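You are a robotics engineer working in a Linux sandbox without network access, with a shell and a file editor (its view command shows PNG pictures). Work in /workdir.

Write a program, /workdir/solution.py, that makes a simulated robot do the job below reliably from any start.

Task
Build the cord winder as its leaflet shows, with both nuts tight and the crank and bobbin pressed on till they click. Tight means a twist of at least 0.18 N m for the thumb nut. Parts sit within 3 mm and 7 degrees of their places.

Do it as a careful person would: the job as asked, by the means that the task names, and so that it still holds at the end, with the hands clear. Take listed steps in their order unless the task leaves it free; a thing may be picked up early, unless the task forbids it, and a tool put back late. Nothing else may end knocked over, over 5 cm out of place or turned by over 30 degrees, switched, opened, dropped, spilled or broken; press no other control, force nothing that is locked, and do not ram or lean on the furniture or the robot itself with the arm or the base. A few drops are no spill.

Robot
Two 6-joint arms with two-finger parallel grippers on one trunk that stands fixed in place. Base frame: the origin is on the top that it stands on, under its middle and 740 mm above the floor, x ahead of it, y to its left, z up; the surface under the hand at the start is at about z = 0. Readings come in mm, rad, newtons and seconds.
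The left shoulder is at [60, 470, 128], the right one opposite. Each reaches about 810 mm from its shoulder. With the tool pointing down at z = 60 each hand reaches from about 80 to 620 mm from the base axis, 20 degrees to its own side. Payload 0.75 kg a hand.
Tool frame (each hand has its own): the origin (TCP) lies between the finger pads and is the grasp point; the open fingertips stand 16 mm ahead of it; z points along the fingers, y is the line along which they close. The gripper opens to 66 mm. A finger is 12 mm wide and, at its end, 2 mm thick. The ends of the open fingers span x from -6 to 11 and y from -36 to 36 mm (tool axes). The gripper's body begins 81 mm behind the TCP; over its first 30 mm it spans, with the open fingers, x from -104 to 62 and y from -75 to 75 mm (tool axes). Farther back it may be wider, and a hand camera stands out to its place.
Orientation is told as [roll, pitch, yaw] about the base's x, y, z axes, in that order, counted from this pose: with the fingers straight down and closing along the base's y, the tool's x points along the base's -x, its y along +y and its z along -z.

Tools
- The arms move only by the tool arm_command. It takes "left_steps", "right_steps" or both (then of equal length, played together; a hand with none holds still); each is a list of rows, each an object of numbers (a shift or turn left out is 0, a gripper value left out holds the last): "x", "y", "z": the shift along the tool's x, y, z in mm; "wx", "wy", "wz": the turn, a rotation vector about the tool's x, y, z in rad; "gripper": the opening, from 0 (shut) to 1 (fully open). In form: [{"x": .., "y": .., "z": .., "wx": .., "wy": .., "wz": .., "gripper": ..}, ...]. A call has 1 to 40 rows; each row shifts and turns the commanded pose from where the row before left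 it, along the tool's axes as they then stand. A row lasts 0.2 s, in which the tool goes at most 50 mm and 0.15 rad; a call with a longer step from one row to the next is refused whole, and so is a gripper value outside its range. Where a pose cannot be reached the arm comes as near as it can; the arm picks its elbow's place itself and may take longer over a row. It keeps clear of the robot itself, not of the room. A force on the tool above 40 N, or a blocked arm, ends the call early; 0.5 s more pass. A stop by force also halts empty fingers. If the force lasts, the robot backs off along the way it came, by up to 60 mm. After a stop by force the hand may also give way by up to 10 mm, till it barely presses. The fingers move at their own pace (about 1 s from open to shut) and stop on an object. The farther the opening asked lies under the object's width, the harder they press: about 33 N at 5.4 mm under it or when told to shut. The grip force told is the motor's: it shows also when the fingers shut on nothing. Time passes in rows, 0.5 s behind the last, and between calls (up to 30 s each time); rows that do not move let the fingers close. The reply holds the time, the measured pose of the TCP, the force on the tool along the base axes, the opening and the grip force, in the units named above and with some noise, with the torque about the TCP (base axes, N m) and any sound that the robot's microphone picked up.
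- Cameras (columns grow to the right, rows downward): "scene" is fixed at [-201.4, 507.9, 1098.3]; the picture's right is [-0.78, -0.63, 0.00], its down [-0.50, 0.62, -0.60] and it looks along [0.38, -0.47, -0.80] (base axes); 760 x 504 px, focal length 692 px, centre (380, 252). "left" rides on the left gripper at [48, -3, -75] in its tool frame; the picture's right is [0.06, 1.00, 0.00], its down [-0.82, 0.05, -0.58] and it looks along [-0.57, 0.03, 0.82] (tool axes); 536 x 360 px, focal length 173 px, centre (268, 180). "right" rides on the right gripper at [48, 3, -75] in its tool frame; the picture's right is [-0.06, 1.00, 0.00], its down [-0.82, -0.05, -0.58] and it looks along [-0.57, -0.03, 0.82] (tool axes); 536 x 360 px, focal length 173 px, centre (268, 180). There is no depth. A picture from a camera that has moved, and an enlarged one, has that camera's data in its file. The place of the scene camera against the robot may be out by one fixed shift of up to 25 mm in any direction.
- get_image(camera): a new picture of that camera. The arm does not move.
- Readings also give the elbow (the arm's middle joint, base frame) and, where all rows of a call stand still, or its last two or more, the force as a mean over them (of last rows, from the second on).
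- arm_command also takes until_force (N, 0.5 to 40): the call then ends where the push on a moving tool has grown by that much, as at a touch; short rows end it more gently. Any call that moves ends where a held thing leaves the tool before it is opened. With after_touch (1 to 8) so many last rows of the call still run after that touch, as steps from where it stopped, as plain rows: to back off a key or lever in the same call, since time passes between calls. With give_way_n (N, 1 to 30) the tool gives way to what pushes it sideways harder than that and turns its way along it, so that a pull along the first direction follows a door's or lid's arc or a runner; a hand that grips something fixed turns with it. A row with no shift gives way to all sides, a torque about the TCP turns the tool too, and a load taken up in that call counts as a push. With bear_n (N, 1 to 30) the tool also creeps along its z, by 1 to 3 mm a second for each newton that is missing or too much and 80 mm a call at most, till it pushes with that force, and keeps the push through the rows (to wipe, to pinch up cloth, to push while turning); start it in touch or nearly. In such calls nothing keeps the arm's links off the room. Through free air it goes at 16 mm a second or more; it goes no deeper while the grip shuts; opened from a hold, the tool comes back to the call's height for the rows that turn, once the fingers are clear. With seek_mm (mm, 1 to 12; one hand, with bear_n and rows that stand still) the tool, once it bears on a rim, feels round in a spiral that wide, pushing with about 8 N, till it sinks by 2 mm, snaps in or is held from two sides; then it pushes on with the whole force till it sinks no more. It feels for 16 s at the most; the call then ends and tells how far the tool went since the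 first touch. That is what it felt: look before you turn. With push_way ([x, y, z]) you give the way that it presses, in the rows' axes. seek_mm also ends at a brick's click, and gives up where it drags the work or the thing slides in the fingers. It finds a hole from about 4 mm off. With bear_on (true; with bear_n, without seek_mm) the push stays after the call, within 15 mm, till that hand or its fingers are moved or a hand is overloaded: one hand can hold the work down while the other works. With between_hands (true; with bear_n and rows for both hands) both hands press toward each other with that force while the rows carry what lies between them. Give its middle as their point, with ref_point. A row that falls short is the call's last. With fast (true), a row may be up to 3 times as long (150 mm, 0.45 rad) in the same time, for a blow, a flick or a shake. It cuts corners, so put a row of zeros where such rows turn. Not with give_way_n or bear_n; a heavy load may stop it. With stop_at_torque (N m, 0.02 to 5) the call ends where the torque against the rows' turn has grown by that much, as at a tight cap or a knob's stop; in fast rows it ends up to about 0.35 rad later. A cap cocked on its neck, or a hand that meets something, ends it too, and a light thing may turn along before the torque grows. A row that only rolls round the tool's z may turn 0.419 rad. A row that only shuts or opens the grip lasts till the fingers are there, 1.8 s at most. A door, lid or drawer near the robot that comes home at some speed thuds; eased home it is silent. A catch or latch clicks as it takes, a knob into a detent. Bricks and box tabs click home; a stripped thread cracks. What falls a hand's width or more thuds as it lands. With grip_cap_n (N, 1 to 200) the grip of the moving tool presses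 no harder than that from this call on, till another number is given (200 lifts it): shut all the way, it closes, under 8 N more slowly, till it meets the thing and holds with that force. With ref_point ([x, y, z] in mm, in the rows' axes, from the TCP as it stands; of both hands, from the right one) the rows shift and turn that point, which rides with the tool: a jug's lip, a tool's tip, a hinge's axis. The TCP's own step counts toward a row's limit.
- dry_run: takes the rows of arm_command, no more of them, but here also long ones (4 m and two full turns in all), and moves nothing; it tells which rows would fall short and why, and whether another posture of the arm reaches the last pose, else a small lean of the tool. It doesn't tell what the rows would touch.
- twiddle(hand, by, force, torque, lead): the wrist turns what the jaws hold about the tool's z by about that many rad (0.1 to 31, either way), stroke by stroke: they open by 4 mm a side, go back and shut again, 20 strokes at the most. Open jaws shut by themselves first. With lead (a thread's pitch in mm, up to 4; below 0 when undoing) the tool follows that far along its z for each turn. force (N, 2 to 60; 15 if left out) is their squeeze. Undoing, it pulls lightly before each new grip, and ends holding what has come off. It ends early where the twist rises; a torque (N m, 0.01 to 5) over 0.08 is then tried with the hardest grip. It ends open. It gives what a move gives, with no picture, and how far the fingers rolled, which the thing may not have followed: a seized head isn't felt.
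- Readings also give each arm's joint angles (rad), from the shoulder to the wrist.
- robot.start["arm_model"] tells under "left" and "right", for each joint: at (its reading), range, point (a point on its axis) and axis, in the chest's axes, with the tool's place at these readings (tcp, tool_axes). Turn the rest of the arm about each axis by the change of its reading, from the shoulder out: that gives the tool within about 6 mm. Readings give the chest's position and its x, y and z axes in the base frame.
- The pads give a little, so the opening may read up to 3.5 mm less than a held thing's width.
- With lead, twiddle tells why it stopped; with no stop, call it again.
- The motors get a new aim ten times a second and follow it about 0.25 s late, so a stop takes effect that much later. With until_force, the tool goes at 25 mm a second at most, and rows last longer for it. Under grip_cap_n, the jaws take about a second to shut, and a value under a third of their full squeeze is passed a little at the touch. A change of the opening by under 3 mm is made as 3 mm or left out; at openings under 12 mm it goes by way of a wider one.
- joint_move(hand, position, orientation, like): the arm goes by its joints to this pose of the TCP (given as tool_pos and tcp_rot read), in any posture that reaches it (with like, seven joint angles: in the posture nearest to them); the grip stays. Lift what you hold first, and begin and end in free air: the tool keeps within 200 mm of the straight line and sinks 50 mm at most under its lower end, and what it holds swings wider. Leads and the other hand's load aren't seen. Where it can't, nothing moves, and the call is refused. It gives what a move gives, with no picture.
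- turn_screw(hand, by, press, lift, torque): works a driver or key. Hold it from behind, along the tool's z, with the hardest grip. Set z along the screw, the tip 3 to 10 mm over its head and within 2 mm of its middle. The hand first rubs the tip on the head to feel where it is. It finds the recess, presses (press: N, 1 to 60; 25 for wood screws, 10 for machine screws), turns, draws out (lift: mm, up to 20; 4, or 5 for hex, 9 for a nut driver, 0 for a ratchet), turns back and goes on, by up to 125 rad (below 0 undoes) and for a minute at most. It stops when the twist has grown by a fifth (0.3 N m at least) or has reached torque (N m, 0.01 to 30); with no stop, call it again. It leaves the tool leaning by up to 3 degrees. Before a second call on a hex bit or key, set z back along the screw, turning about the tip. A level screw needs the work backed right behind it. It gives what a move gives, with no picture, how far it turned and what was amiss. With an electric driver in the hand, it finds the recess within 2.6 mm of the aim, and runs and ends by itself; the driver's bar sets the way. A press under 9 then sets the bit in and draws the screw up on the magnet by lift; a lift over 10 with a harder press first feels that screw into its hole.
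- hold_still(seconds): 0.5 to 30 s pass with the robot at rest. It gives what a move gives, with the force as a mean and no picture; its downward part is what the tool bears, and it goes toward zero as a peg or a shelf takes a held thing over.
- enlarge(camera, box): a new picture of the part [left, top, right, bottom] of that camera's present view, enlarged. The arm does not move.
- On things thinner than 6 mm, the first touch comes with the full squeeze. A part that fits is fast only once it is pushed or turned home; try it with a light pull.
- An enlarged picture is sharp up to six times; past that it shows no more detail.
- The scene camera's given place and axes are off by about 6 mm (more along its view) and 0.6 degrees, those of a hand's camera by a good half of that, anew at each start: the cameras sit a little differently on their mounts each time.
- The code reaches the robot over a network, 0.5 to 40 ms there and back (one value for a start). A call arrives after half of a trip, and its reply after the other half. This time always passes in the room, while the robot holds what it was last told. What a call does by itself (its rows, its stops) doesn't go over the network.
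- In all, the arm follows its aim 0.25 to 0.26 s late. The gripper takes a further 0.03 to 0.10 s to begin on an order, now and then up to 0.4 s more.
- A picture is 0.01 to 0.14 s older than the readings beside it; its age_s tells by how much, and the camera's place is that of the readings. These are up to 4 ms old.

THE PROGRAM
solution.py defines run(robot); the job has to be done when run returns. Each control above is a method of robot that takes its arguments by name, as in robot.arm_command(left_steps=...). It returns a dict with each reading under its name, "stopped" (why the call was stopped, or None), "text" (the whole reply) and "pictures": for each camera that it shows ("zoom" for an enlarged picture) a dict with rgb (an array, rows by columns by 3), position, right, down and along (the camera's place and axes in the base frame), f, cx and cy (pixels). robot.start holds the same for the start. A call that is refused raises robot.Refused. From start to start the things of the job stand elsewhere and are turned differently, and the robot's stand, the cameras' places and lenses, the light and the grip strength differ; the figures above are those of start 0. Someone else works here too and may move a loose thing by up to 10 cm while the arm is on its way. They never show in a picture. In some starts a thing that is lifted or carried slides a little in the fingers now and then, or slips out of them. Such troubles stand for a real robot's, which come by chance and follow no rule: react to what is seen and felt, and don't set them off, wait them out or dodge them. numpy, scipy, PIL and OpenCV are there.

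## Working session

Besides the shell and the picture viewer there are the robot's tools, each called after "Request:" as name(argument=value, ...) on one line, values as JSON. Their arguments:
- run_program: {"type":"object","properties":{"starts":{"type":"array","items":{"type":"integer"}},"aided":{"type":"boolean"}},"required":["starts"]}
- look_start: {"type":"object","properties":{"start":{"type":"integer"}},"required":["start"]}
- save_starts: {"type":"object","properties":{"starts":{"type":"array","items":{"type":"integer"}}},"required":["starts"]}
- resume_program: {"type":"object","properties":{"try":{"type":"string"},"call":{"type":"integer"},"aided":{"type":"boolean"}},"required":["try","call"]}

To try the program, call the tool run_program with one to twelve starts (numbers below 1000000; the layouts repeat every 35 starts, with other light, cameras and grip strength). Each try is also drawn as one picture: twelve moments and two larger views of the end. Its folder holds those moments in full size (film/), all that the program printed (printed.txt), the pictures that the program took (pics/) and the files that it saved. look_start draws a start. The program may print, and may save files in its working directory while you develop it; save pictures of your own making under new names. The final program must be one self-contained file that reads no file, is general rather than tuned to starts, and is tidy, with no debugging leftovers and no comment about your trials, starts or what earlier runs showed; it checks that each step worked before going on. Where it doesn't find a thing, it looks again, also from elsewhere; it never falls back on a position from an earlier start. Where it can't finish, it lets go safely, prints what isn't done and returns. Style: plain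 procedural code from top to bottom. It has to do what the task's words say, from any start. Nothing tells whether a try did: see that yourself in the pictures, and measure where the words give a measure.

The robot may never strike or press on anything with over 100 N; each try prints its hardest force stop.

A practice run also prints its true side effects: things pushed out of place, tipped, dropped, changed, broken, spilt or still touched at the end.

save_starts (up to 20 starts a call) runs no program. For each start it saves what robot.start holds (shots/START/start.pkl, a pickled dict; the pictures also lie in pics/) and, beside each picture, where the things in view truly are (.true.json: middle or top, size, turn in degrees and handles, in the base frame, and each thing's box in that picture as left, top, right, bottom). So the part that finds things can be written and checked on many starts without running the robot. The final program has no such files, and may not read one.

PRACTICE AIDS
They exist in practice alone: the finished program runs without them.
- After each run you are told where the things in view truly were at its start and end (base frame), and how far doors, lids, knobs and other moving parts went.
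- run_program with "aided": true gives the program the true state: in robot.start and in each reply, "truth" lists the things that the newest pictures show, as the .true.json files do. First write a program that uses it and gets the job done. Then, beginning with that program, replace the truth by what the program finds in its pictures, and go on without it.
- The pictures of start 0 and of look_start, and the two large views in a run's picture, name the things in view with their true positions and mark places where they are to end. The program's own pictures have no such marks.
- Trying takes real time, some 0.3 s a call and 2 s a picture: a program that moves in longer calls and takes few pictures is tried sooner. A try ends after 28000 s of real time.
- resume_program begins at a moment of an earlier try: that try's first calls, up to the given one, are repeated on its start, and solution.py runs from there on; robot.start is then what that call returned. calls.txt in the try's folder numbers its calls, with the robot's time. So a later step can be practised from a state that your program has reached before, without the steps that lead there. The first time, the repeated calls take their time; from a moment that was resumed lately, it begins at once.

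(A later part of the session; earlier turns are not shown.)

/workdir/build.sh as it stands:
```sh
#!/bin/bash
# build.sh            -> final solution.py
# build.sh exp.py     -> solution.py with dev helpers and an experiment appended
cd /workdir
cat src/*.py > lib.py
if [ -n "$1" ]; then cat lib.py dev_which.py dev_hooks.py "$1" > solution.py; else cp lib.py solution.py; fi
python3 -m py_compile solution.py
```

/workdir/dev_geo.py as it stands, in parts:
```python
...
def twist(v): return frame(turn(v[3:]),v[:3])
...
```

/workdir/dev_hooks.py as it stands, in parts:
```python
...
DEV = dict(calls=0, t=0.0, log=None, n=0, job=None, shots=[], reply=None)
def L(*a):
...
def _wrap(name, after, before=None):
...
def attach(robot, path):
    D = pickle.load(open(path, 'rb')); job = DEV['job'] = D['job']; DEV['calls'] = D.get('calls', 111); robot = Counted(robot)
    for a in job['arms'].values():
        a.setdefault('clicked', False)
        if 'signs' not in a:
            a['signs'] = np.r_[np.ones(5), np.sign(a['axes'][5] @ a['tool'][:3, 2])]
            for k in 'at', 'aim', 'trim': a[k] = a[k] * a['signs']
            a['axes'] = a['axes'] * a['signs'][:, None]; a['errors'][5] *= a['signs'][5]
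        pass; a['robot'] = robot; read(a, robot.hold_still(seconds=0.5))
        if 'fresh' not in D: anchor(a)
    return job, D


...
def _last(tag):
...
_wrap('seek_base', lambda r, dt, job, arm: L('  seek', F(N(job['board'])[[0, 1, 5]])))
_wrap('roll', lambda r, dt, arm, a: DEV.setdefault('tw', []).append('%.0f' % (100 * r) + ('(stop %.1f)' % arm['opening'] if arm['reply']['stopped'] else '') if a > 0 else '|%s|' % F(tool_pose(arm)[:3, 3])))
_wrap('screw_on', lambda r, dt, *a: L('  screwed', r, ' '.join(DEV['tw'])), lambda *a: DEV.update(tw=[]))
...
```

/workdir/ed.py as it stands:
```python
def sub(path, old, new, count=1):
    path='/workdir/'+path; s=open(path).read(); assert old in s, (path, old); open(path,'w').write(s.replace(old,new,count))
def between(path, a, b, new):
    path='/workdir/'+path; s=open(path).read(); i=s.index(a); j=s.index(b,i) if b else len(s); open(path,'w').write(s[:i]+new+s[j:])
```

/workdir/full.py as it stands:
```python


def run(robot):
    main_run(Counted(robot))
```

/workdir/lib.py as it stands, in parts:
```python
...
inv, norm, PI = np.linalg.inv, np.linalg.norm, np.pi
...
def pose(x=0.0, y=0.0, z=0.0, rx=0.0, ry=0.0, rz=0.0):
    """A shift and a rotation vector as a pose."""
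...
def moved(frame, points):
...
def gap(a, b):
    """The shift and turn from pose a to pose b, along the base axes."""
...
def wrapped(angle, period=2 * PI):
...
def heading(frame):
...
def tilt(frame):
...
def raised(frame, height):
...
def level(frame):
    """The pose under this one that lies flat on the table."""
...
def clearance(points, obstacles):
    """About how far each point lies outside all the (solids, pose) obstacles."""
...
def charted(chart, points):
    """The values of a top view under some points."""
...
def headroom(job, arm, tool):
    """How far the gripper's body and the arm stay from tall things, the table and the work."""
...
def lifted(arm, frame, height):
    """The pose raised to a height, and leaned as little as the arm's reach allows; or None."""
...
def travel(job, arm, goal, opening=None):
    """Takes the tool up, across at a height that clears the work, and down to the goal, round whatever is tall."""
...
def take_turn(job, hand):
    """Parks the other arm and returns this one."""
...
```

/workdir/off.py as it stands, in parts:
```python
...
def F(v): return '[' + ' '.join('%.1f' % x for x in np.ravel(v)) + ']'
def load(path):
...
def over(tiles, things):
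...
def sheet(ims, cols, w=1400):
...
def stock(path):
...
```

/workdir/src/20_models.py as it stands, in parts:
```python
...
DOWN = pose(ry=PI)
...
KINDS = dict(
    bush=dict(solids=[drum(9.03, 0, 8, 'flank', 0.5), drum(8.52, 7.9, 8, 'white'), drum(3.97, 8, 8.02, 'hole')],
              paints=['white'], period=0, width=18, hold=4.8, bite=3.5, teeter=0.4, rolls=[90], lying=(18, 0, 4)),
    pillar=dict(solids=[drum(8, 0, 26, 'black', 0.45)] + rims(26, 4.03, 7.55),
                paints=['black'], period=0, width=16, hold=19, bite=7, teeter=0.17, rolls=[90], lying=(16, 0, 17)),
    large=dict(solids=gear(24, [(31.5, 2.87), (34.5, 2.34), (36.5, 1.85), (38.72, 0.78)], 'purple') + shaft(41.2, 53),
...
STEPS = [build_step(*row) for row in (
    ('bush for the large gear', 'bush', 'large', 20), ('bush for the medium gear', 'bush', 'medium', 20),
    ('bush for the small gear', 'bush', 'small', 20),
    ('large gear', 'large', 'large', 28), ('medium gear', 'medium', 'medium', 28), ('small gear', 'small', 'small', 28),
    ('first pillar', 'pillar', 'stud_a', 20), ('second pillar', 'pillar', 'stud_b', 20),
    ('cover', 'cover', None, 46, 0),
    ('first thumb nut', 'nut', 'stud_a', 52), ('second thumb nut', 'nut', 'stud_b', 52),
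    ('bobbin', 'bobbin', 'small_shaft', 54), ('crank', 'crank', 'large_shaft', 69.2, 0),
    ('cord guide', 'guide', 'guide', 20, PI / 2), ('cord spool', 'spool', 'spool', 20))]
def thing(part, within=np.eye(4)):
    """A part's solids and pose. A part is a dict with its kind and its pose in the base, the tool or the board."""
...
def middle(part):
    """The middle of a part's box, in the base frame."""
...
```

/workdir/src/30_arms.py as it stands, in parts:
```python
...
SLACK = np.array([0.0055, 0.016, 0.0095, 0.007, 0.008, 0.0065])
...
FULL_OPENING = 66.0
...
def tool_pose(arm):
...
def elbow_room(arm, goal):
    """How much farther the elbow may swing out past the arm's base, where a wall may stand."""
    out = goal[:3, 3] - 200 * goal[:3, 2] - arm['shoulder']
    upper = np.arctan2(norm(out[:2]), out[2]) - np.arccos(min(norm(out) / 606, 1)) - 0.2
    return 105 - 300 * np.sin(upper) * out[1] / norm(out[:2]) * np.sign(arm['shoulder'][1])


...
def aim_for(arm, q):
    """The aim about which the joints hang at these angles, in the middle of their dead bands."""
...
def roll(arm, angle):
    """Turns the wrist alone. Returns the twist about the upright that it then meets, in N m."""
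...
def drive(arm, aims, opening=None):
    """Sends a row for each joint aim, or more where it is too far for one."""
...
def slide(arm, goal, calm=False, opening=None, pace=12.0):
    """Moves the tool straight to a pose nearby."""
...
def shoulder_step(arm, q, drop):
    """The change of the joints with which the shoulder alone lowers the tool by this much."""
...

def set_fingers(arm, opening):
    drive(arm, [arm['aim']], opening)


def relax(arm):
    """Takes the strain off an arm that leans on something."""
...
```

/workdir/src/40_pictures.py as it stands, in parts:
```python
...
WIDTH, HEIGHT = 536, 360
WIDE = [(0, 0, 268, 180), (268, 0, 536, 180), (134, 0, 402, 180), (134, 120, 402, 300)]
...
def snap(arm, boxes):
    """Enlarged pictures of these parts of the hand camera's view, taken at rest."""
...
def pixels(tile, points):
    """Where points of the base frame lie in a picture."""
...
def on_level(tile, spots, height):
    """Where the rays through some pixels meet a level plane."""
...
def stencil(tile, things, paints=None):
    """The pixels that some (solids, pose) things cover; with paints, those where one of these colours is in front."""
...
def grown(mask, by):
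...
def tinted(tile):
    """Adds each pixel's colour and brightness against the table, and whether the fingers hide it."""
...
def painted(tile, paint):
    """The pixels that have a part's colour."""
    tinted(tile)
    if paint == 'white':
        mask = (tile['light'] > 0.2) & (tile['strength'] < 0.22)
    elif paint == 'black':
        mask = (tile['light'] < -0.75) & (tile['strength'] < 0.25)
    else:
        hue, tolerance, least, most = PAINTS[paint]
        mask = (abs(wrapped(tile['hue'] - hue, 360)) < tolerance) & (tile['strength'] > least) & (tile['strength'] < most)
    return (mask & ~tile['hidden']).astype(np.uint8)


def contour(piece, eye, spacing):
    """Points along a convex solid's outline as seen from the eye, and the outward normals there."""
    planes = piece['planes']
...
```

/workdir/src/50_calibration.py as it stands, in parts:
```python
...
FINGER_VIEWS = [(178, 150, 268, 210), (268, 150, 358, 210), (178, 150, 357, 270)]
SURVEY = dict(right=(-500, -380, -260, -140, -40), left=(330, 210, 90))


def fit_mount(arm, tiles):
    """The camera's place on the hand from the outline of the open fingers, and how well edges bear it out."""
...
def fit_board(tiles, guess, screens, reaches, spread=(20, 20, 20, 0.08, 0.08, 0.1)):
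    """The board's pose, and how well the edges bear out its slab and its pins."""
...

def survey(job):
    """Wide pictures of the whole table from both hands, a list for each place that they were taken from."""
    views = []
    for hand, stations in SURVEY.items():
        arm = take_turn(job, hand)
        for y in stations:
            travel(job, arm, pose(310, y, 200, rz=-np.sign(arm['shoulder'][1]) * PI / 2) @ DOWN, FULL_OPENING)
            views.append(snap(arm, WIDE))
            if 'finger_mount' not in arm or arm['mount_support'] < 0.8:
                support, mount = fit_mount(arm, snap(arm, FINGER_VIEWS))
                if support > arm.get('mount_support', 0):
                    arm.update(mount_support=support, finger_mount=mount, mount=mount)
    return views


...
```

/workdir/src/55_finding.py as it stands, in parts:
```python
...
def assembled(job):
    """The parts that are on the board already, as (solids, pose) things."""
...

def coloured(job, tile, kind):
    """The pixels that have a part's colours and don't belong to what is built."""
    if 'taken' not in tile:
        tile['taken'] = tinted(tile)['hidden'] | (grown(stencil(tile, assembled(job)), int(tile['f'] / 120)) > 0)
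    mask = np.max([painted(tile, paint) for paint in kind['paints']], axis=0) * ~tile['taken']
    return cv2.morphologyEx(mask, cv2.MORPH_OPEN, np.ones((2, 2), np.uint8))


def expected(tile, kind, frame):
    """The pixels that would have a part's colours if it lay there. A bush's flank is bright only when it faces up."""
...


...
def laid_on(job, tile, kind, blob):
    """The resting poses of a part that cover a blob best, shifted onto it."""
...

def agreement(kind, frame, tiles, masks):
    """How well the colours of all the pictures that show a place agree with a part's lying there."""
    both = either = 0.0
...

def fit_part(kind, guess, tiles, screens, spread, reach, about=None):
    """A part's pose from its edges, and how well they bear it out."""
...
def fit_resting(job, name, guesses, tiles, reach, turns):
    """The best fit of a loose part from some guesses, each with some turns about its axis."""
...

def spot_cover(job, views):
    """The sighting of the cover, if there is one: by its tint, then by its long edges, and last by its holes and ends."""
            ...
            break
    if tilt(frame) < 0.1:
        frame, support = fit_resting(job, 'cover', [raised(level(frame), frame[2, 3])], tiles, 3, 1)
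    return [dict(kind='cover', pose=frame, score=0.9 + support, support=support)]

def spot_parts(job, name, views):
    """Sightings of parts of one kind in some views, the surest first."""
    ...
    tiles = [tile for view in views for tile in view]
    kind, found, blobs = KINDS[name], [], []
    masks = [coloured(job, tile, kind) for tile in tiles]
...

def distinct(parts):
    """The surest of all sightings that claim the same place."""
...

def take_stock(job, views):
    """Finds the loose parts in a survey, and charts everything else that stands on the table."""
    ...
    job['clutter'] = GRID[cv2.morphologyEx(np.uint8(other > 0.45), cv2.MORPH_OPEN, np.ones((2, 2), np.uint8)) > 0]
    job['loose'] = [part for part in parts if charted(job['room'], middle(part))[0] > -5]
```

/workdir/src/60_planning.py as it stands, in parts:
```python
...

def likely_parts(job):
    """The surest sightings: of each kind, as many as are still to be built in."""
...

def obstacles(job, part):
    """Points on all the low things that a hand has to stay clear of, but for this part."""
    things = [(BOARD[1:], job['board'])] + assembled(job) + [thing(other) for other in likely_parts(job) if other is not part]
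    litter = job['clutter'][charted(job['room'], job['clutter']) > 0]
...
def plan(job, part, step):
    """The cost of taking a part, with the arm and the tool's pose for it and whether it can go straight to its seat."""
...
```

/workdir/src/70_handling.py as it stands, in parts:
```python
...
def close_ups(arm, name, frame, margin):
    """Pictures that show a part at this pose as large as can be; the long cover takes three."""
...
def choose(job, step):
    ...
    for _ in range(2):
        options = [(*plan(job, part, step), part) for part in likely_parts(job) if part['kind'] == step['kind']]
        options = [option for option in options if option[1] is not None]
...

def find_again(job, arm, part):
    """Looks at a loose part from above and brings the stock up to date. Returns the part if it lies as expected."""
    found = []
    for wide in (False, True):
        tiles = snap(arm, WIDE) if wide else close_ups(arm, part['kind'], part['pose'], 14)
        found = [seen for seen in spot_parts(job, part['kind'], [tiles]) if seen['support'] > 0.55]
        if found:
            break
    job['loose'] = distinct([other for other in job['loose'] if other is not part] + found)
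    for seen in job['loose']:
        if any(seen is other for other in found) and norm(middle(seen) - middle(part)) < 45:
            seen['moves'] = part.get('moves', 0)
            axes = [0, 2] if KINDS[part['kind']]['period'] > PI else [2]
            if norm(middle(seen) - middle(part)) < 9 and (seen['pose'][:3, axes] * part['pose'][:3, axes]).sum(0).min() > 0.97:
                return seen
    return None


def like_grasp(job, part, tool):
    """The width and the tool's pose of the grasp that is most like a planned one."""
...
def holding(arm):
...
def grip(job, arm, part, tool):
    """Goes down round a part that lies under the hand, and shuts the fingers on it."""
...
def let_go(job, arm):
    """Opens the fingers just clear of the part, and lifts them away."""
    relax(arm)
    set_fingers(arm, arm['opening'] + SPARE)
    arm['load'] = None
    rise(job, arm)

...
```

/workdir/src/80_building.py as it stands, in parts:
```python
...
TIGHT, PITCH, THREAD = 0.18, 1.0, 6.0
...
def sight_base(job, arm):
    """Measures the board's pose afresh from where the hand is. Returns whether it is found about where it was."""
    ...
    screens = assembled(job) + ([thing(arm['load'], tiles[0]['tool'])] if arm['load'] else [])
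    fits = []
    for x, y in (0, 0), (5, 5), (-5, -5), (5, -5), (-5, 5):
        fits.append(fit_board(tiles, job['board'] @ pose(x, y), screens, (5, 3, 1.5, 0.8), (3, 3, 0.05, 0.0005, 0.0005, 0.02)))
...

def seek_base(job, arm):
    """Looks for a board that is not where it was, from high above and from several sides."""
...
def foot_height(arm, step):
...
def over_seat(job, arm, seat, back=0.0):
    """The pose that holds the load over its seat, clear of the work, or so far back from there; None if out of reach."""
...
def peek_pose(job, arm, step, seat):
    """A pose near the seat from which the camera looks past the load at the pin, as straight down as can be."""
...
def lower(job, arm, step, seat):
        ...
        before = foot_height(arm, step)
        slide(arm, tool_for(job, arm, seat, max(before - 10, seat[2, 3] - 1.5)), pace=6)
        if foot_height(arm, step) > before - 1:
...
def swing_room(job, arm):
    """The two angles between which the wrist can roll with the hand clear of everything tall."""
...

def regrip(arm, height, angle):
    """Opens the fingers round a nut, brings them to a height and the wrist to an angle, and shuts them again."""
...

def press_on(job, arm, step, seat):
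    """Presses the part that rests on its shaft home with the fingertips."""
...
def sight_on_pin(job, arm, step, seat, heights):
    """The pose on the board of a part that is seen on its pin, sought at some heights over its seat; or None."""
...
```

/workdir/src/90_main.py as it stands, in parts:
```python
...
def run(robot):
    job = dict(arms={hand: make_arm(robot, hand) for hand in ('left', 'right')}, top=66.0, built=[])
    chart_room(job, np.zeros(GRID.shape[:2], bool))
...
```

```bash
cd /workdir && cat > e1.py <<'EOF'
from ed import *
sub('src/20_models.py', "'small_shaft', 54)", "'small_shaft', 55)")
sub('src/20_models.py', "'large_shaft', 69.2, 0)", "'large_shaft', 69.6, 0)")
sub('src/30_arms.py', "return 105 - 300", "return 72 - 300")
sub('src/30_arms.py', '''def set_fingers(''', '''def withdraw(arm, height):
    """Takes back a dip, and lifts the tool by the shoulder alone, so that it drags nothing aside."""
    aim = arm['aim'].copy()
    aim[1] = aim_for(arm, arm['q'])[1] - SLACK[1]
    drive(arm, [aim, aim - shoulder_step(arm, arm['q'], height)])


def set_fingers(''')
sub('src/40_pictures.py', '''(tile['strength'] > least) & (tile['strength'] < most)
''', '''(tile['strength'] > least) & (tile['strength'] < most)
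    if paint == 'brass':
        # Bright metal mirrors the lamps: what is burnt out counts too, where it borders on brass.
        _, labels = cv2.connectedComponents(grown(np.uint8(tile['rgb'][..., :2].min(2) > 240), 1))
        mask |= np.isin(labels, labels[mask & (labels > 0)])
''')
between('src/50_calibration.py', 'def survey(job):', "            views.append(", '''def survey(job):
    """Wide pictures of the whole table from both hands, a list for each place. Each survey takes other places."""
    views = []
    x, shift, facing = VANTAGES[job['surveys'] % len(VANTAGES)]
    job['surveys'] += 1
    for hand, stations in SURVEY.items():
        arm = take_turn(job, hand)
        side = np.sign(arm['shoulder'][1])
        for y in stations:
            travel(job, arm, lifted(arm, pose(x, y - side * shift, rz=-side * facing) @ DOWN, 200), FULL_OPENING)
''')
sub('src/50_calibration.py', "left=(330, 210, 90))\n", "left=(330, 210, 90))\n# How far ahead a survey runs, how far its stations are shifted inward, and how far inward the camera faces.\nVANTAGES = [(310, 0, PI / 2), (270, 50, PI / 2), (350, -50, 2.2), (290, 20, 0.6)]\n")
sub('src/90_main.py', "top=66.0, built=[])", "top=66.0, built=[],\n               surveys=0, misses=[])")
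sub('dev_hooks.py', "    for a in job['arms'].values():\n        a.setdefault('clicked'", "    job.setdefault('surveys', 1); job.setdefault('misses', [])\n    for a in job['arms'].values():\n        a.setdefault('clicked'")

# stock: only the likely parts; misses lower the score
between('src/60_planning.py', 'def likely_parts(', 'def obstacles(', '')
sub('src/60_planning.py', "for other in likely_parts(job) if other is not part]", "for other in job['loose'] if other is not part]")
sub('src/55_finding.py', '''def take_stock(''', '''def likely(job, sightings):
    """The surest sightings: of each kind, as many as are still to be built in.

    Those count less that lie where a close look has found no such part.
    """
    wanted, parts = [step['kind'] for step in STEPS[len(job['built']):]], []
    for part in sorted(distinct(sightings), key=lambda part: 0.3 * sum(
            kind == part['kind'] and norm(spot - middle(part)) < 30 for kind, spot in job['misses']) - part['score']):
        if part['kind'] in wanted and charted(job['room'], middle(part))[0] > -5:
            wanted.remove(part['kind'])
            parts.append(part)
    return parts


def take_stock(''')
sub('src/55_finding.py', "    job['loose'] = [part for part in parts if charted(job['room'], middle(part))[0] > -5]", "    job['loose'] = likely(job, parts)")
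sub('src/70_handling.py', "for part in likely_parts(job) if part['kind'] == step['kind']]", "for part in job['loose'] if part['kind'] == step['kind']]")
between('src/70_handling.py', 'def find_again(', 'def like_grasp(', '''def find_again(job, arm, part):
    """Looks at a loose part from above and brings the stock up to date. Returns the part if it lies as expected."""
    name, tiles = part['kind'], close_ups(arm, part['kind'], part['pose'], 14)
    found = spot_parts(job, name, [tiles]) + confirmed(job, name, [part['pose']], tiles, tiles)
    if not any(seen['support'] > 0.55 for seen in found):
        job['misses'].append((name, middle(part)))
        found = spot_parts(job, name, [snap(arm, WIDE)])
    found = [seen for seen in found if seen['support'] > 0.55 and seen['score'] > 1.1]
    job['loose'] = likely(job, [other for other in job['loose'] if other is not part] + found)
    for seen in job['loose']:
        if any(seen is other for other in found) and norm(middle(seen) - middle(part)) < 45:
            seen['moves'] = part.get('moves', 0)
            axes = [0, 2] if KINDS[name]['period'] > PI else [2]
            if norm(middle(seen) - middle(part)) < 9 and (seen['pose'][:3, axes] * part['pose'][:3, axes]).sum(0).min() > 0.97:
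                return seen
    return None


''')
between('src/55_finding.py', 'def agreement(', 'def fit_part(', '''def agreement(job, name, frame, tiles):
    """How well the colours of all the pictures that show a place agree with a part's lying there."""
    both = either = 0.0
    for tile in tiles:
        spot, distance = pixels(tile, frame[:3, 3]), norm(frame[:3, 3] - tile['camera'][:3, 3])
        if (abs(spot - (WIDTH / 2, HEIGHT / 2)) < (WIDTH, HEIGHT)).all() and distance < 480:
            mask, shape = coloured(job, tile, name), expected(tile, KINDS[name], frame)
            near = mask * grown(shape, int(6 * tile['f'] / distance))
            both, either = both + np.count_nonzero(shape & near), either + np.count_nonzero(shape | near)
    return both / (either + 40)


''')
between('src/55_finding.py', 'def coloured(', 'def expected(', '''def coloured(job, tile, name):
    """The pixels that have a part's colours and don't belong to what is built."""
    if 'taken' not in tile:
        tile['taken'] = tinted(tile)['hidden'] | (grown(stencil(tile, assembled(job)), int(tile['f'] / 120)) > 0)
    if name not in tile:
        mask = np.max([painted(tile, paint) for paint in KINDS[name]['paints']], axis=0) * ~tile['taken']
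        tile[name] = cv2.morphologyEx(mask, cv2.MORPH_OPEN, np.ones((2, 2), np.uint8))
    return tile[name]


''')
sub('src/55_finding.py', '''def spot_cover(''', '''def confirmed(job, name, guesses, view, tiles):
    """The sighting of a part, if the edges in one view and the colours in all pictures bear out one of some guesses."""
    frame, support = fit_resting(job, name, guesses, view, 4, 3)
    colours = 0.9 if name == 'cover' else agreement(job, name, frame, tiles)
    return [dict(kind=name, pose=frame, score=support + colours, support=support)] * int(support > 0.45 and colours > 0.25)


def spot_cover(''')
between('src/55_finding.py', "    if tilt(frame) < 0.1:\n        frame, support = fit_resting(job, 'cover'", 'def spot_parts(', '''    return confirmed(job, 'cover', [frame if tilt(frame) > 0.1 else raised(level(frame), frame[2, 3])], tiles, tiles)


''')
between('src/55_finding.py', "    kind, found, blobs = KINDS[name], [], []", "def distinct(", '''    found, blobs = [], []
    for view in views:
        for tile in view:
            mask = coloured(job, tile, name)
            count, labels, stats, spots = cv2.connectedComponentsWithStats(grown(mask, max(1, int(tile['f'] / 200))))
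            for index in range(1, count):
                point = on_level(tile, spots[index], 15)[0]
                distance = norm(point - tile['camera'][:3, 3])
                if 100 < stats[index, 4] * (distance / tile['f']) ** 2 < 9000 and distance < 440 and point[0] > 0:
                    blobs.append((distance, point, view, tile, mask * (labels == index)))
    for _, point, view, tile, blob in sorted(blobs, key=lambda entry: entry[0]):
        if not any(part['score'] > 1.35 and clearance(point[None], [thing(part)])[0] < 15 for part in found):
            guesses = laid_on(job, tile, KINDS[name], blob)
            if guesses and agreement(job, name, guesses[0], tiles) > 0.2:
                found += confirmed(job, name, guesses, view, tiles)
    return distinct(found)


''')
between('src/80_building.py', "    fits = []\n    for x, y in (0, 0), (5, 5)", "def seek_base(", '''    fits, frame = [], job['board']
    for shifts in [(0, 0)], [(0, y) for y in range(-24, 25, 8)], [(x, 0) for x in range(-40, 41, 8)]:
        fits += [fit_board(tiles, frame @ pose(*shift), screens, (6, 3, 1.5, 0.8), (3, 3, 0.05, 0.0005, 0.0005, 0.03))
                 for shift in shifts]
        frame, slab, pins = max(fits, key=lambda result: result[1] + result[2] / 2)
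        if slab > 0.78 and pins > 0.35 and norm(gap(frame, job['board'])[:3]) < 2:
            break
    if slab > 0.6:
        job['board'] = level(frame)
    return slab > 0.6


''')
sub('src/80_building.py', '''            relax(arm)
            slide(arm, over_seat(job, arm, seat))
            slide(arm, peek_pose(job, arm, step, seat), calm=True)
''', '''            withdraw(arm, 12)
            slide(arm, over_seat(job, arm, seat))
            slide(arm, peek_pose(job, arm, step, seat), calm=True)
            sight_base(job, arm)
''')
sub('src/80_building.py', "max(before - 10, seat[2, 3] - 1.5))", "max(before - 10, seat[2, 3] - 1.5 - 2.5 * catches))")
between('src/80_building.py', 'def regrip(', 'def press_on(', '''def regrip(job, arm, nut, angle):
    """Opens the fingers round a nut on its stud, rolls the wrist to an angle, and takes a new grip, true to its middle."""
    set_fingers(arm, KINDS['nut']['width'] + 9)
    roll(arm, angle - arm['q'][5])
    nut['pose'], support = fit_resting(job, 'nut', [nut['pose']], close_ups(arm, 'nut', nut['pose'], 10), 6, 1)
    if support < 0.5:
        raise RuntimeError('the nut is not between the fingers')
    tool = tool_pose(arm)
    x, y, z = moved(inv(tool), nut['pose'][:3, 3])
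    if abs(x) > 2 or abs(y) > 2.5 or not 17.5 < z < 23.5:
        grip(job, arm, nut, tool)
    else:
        set_fingers(arm, 0)
    if not holding(arm):
        raise RuntimeError('the fingers have lost the nut')


def screw_on(job, arm, step):
    """Runs the held nut down its stud stroke by stroke, and tightens it in small steps while measuring the twist.

    Fingers that slip far round a tight nut roll off it, so they take a new grip after every few such steps.
    """
    first, last = swing_room(job, arm)
    rest = min(foot_height(arm, step) - step['seat'][2, 3], THREAD)
    nut = dict(kind='nut', on_pin=True, pose=raised(level(tool_pose(arm) @ arm['load']['pose']), step['seat'][2, 3] + rest))
    turned, slipped, strained, twists = 0.0, 0.0, 0, []
    while turned < 70 and strained < 25:
        angle = 0.07 if strained else 1.05 if turned < (rest - 1.2) * 2 * PI / PITCH else 0.27
        if arm['q'][5] + angle > last + 0.2 or arm['reply']['stopped']:
            regrip(job, arm, nut, first)
            slipped = 0.0
        elif slipped > 0.2 or strained % 5 == 4:
            regrip(job, arm, nut, arm['q'][5] + (PI / 2 if arm['q'][5] < first + PI / 2 else -PI / 2))
            slipped = 0.0
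        twists.append(roll(arm, angle))
        met = np.array(twists) - min(np.median(twists[:20]), 0.07)
        turned, slipped, strained = turned + angle, slipped + angle * (met[-1] > 0.2), (strained + 1) * (met[-1] > 0.09)
        if strained >= 6 and np.sort(met[-strained:])[-3:].mean() > TIGHT + (0.09 if strained < 16 else 0.02):
            return np.sort(met[-strained:])[-3:].mean()
    raise RuntimeError('the %s does not get tight' % step['name'])


''')
sub('dev_hooks.py', "_wrap('roll', lambda r, dt, arm, a: DEV.setdefault('tw', []).append('%.0f' % (100 * r) + ('(stop %.1f)' % arm['opening'] if arm['reply']['stopped'] else '') if a > 0 else '|%s|' % F(tool_pose(arm)[:3, 3])))",
"""_wrap('roll', lambda r, dt, arm, a: 0 < a < 1.1 and DEV.setdefault('tw', []).append('%.0f' % (100 * r) + ('(stop %.1f)' % arm['opening'] if arm['reply']['stopped'] else '')))
def _regrip(job, arm, nut, angle): L('  tw', ' '.join(DEV['tw'])); DEV['tw'] = []
_wrap('regrip', lambda r, dt, job, arm, nut, a: L('  regrip', _last('nut'), 'nut', F(nut['pose'][:3, 3]), 'in tool', F(moved(inv(DEV['shots'][-1][0]['tool']), nut['pose'][:3, 3]))), _regrip)""")
EOF
python3 e1.py && ./build.sh && grep -n "likely_parts\|agreement(\|coloured(" src/*.py | cut -c1-140; cat > t28.py <<'EOF'
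from off import *
import glob
for s in 5,6,8:
    job,views=stock(sorted(glob.glob('runs/033_start%d/stock_*'%s),key=lambda p:int(p.split('_')[-1][:-4]))[0]); job['misses']=[]
    t0=time.time(); take_stock(job,views); print(s,'%.0fs'%(time.time()-t0),' '.join('%s%s%.2f%s' % (p['kind'], F(middle(p)[:2]), p['score'], '*' * int(tilt(p['pose']) > 0.5)) for p in job['loose']))
    for p in job['loose']:
        if norm(middle(p)[:2]-(60,-470))<270:
            c,w=plan(job,p,[s for s in STEPS if s['kind']==p['kind']][0]); print('  ',p['kind'],F(middle(p)[:2]),'%.1f'%c,w and (w[0]['hand'],'%.0f'%(180-57.3*tilt(w[1])),w[2]))
for x,shift,facing in VANTAGES:
    for hand,st in SURVEY.items():
        arm=job['arms'][hand]; side=np.sign(arm['shoulder'][1]); o=[]
        for y in st:
            g=lifted(arm, pose(x, y - side * shift, rz=-side * facing) @ DOWN, 200); o.append(None if g is None else '%.0f/%.0f'%(180-57.3*tilt(g),headroom(job,arm,g)))
        print(x,hand,o)
EOF
python3 t28.py
```

```text
src/55_finding.py:24:def coloured(job, tile, name):
src/55_finding.py:66:def agreement(job, name, frame, tiles):
src/55_finding.py:72:            mask, shape = coloured(job, tile, name), expected(tile, KINDS[name], frame)
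src/55_finding.py:112:    colours = 0.9 if name == 'cover' else agreement(job, name, frame, tiles)
src/55_finding.py:145:            mask = coloured(job, tile, name)
src/55_finding.py:155:            if guesses and agreement(job, name, guesses[0], tiles) > 0.2:
5 22s crank[415.7 231.6]1.66* bobbin[382.1 -266.3]1.65 medium[540.8 212.2]1.63 large[195.7 112.1]1.59 cover[456.8 -29.5]1.59 small[313.7 219.2]1.56 nut[220.8 -66.5]1.56 guide[165.3 -69.7]1.56 spool[301.8 -276.1]1.54 pillar[429.6 -369.7]1.49 pillar[240.7 -312.0]1.35 bush[128.6 -230.5]1.32 bush[459.0 -297.9]1.32 bush[526.4 -431.2]1.22
   pillar [240.7 -312.0] 2.8 ('right', '20', True)
   bush [128.6 -230.5] 2.0 ('right', '11', True)
6 26s large[101.6 181.4]1.73 crank[476.2 231.1]1.68* nut[425.1 -241.5]1.65 cover[429.9 -40.2]1.64 bobbin[116.5 -78.7]1.63 nut[152.3 -303.8]1.62 small[306.3 242.0]1.60 spool[157.2 -161.6]1.58 medium[433.7 137.5]1.57 pillar[211.0 -300.5]1.53 guide[392.8 199.3]1.53 pillar[539.2 -372.1]1.50 bush[411.9 -282.3]1.46 bush[147.4 -235.2]1.40 bush[258.0 -352.2]1.38
   nut [152.3 -303.8] 6.9 ('right', '11', False)
   pillar [211.0 -300.5] 2.1 ('right', '20', True)
   bush [147.4 -235.2] 1.2 ('right', '-0', True)
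   bush [258.0 -352.2] 1.2 ('right', '-0', True)
8 26s crank[213.8 156.7]1.70* bobbin[324.7 -431.9]1.67 nut[118.4 -346.2]1.65 cover[444.5 -108.1]1.64 medium[399.6 245.6]1.64 spool[346.7 -331.1]1.60 pillar[145.9 -283.2]1.60 guide[193.0 56.9]1.59 pillar[180.9 -144.0]1.57 nut[207.8 -341.2]1.55 small[377.5 75.5]1.54 bush[193.3 -32.4]1.49 bush[133.2 -87.8]1.44 large[97.1 102.5]1.43 bush[463.6 -269.6]1.38
   bobbin [324.7 -431.9] 0.0 ('right', '-0', True)
   nut [118.4 -346.2] 10.6 ('right', '29', False)
   pillar [145.9 -283.2] 1.2 ('right', '11', True)
   nut [207.8 -341.2] 7.7 ('right', '11', False)
310 right ['-0/54', '-0/40', '-0/50', '-0/113', '-0/113']
310 left ['-0/30', '-0/71', '-0/116']
270 right ['-0/28', '3/19', '-0/51', '-0/136', '3/136']
270 left ['-0/12', '-0/82', '-0/138']
350 right ['-0/-26', '-0/63', '-0/48', '-0/51', '-0/51']
350 left ['-0/33', '-0/70', '-0/112']
290 right ['-0/28', '-0/27', '-0/46', '-0/80', '-0/83']
290 left ['-0/26', '-0/72', '-0/92']
```

```bash
cd /workdir && cat > e1.py <<'EOF'
from ed import *
sub('src/50_calibration.py', "[(310, 0, PI / 2), (270, 50, PI / 2), (350, -50, 2.2), (290, 20, 0.6)]", "[(310, 0, PI / 2), (270, 60, PI / 2), (350, 30, 2.2), (290, 90, 0.6)]")
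sub('src/50_calibration.py', '''            travel(job, arm, lifted(arm, pose(x, y - side * shift, rz=-side * facing) @ DOWN, 200), FULL_OPENING)
''', '''            goal = lifted(arm, pose(x, y - side * shift, rz=-side * facing) @ DOWN, 200)
            if goal is None or headroom(job, arm, goal) < 10:
                continue
            travel(job, arm, goal, FULL_OPENING)
''')
EOF
python3 e1.py && ./build.sh; cat > t28.py <<'EOF'
from off import *
job,views=stock('runs/033_start5/stock_131.pkl'); ims=[]; job['misses']=[]
for v in views:
    for t in v:
        u=pixels(t,(147,-279,10)); 
        if (u>0).all() and (u<(536,360)).all() and norm(t['camera'][:3,3]-(147,-279,10))<400:
            m=coloured(job,t,'nut'); x,y=u.astype(int); print(u,tinted(t)['hidden'][y,x],t['rgb'][y+10,x],m[max(y-30,0):y+30,max(x-30,0):x+30].sum())
            if not t['hidden'][y,x]: ims+=[t['rgb'],np.dstack([m*255]*3)]; print(confirmed(job,'nut',[pose(147,-279)],v,[t for v in views for t in v]))
sheet(ims,4,1200)
EOF
python3 t28.py
```

```text
[201.13 327.87] True [34 29 24] 0
[469.13 327.87] True [38 33 28] 0
[469.13  87.87] True [35 31 25] 0
[258.24 166.29] False [255 255 255] 412
[]
[526.24 166.29] False [254 254 254] 402
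[]
```

View /workdir/pics/a.jpg

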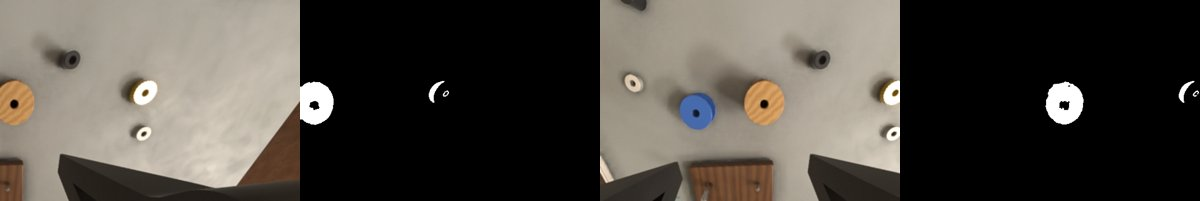

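```bash
cd /workdir && cat > e1.py <<'EOF'
from ed import *
sub('src/40_pictures.py', "labels[mask & (labels > 0)])", "labels[(grown(np.uint8(mask), 3) > 0) & (labels > 0)])")
EOF
python3 e1.py && ./build.sh; python3 t28.py | cut -c1-200 | grep -v "^ "
```

```text
[201.13 327.87] True [34 29 24] 0
[469.13 327.87] True [38 33 28] 0
[469.13  87.87] True [35 31 25] 0
[258.24 166.29] False [255 255 255] 1640
[{'kind': 'nut', 'pose': array([[   1.  ,   -0.07,   -0.  ,  147.58],
[526.24 166.29] False [254 254 254] 1303
[{'kind': 'nut', 'pose': array([[   1.  ,   -0.07,   -0.  ,  147.58],
```

```bash
cd /workdir && cat > e1.py <<'EOF'
from ed import *
between('src/80_building.py', "    if step['kind'] == 'nut':\n        sight_base(job, arm)", "    job['built'].append(", '''    frame = sight_on_pin(job, arm, step, seat, [0])
    if frame is None and sight_base(job, arm):
        frame = sight_on_pin(job, arm, step, seat, [0])
    if (frame is None or frame[2, 3] > seat[2, 3] + 2.8
            or step['keyed'] and abs(wrapped(heading(frame) - heading(seat), KINDS[step['kind']]['period'])) > 0.1):
        raise RuntimeError('the %s does not sit in its place' % step['name'])
''')
EOF
python3 e1.py && ./build.sh; sed -n '/DONE bush for the large/,/DONE bush for the med/p' runs/033_start6/log.txt | grep "choose\|find\|!!" | cut -c1-120; sed -n '/DONE cord guide/,$p' runs/033_start0/log.txt | grep -v "poise\|dip" | cut -c1-160 | head -24; cat > t28.py <<'EOF'
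from off import *
ims=[]
for p in '033_start6/err_182','030_start4/err_205':
    for k in 0,1:
        job,tiles=load('runs/%s_%d.pkl'%(p,k)); ims+=over(tiles[:1],[thing(q) for q in job['loose'] if q['kind']=='bush' and norm(q['pose'][:3,3]-tiles[0]['tool'][:3,3])<150])
sheet(ims,4,1200)
EOF
python3 t28.py
```

```text
175/228 choose bush for the medium gear [258.0 -352.2 4.2] score 1.38 right lean -0 direct 1s
178/236  find ('[0.2 -0.3 0.1]', 'sup 0.66 score 1.47')
182/242 !! grip the bush is not between the fingers
254/317 choose bush for the medium gear [319.5 -292.8 4.8] score 1.37 right lean -0 direct 1s
258/355  find ('[-0.2 -0.1 -0.4]', 'sup 0.66 score 1.45')
1216/1632 DONE cord guide cpu 90
1216/1632 checkpoint 1216
1216/1632 choose cord spool [195.4 -341.6 24.6] score 1.64 right lean 11 direct 0s
1220/1644  find ('[1.0 -0.3 0.8]', 'sup 0.74 score 1.71')
1229/1656   shut to 40.2 force 32.9
1231/1661    >> arm_command stopped in row 8 (right hand): the held thing left the tool; the commanded pose is now the measured one | left [271.8, 395.4, 201.0]
1231/1661 !! drive the right arm was stopped in row 8 (right hand): the held thing left the tool; the commanded pose is now the measured one
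1231/1661 checkpoint 1231
1246/1680   seek [275.0 -74.0 92.0]
1252/1690   base True 0.84/0.69 d [0.5 -0.2 0.0]
1254/1691  on_pin None sup 0.11 d [-0.1 -0.1 0.3 -0.8 1.0 -0.4]
1305/1746 stock 6s spool[150.9 -320.7]1.59*
1305/1746 choose cord spool [150.9 -320.7 20.6] score 1.59 right lean 43 relay 2s
1309/1764  find ('[-0.7 -2.0 0.3]', 'sup 0.72 score 1.67')
1319/1782   shut to 37.1 force 33.1
1323/1787   load sup 0.80 d [-0.0 -0.4 -0.2 -0.2 0.0 -0.3] held [24.2 -0.4 30.7] open 37.1
1326/1796   load sup 0.80 d [-0.0 -0.0 0.1 0.1 0.0 -0.2] held [24.2 -0.4 30.6] open 37.1
1343/1819  set down [139.4 -35.3 0.0]
1343/1819 choose cord spool [139.4 -35.3 25.0] score 1.50 right lean 11 direct 1s
1346/1825  find ('[-3.8 -6.9 -0.0]', 'sup 0.77 score 1.71')
1354/1839   shut to 40.2 force 32.7
1358/1845   load sup 0.78 d [0.3 -0.1 0.3 0.1 -0.0 0.3] held [11.7 -0.3 53.8] open 40.2
1364/1850   base True 0.83/0.66 d [-0.3 1.7 -0.0]
1366/1851   load sup 0.79 d [-0.0 -0.0 0.0 0.0 -0.0 0.0] held [11.7 -0.3 53.7] open 40.2
```

View /workdir/pics/a.jpg

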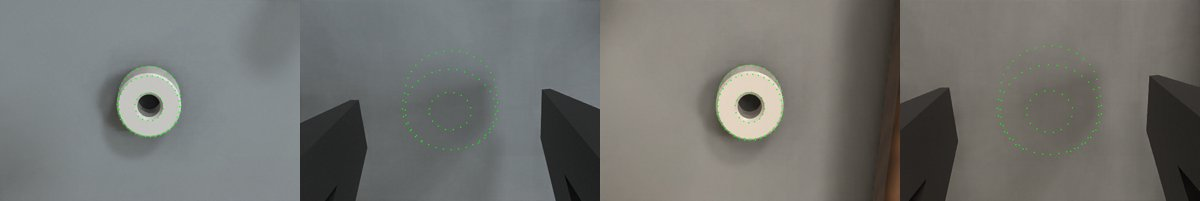

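```bash
cd /workdir && ./build.sh full.py && rm -rf runs/00[1-9]_*/pics runs/01*/pics
```

```text
(no output)
```

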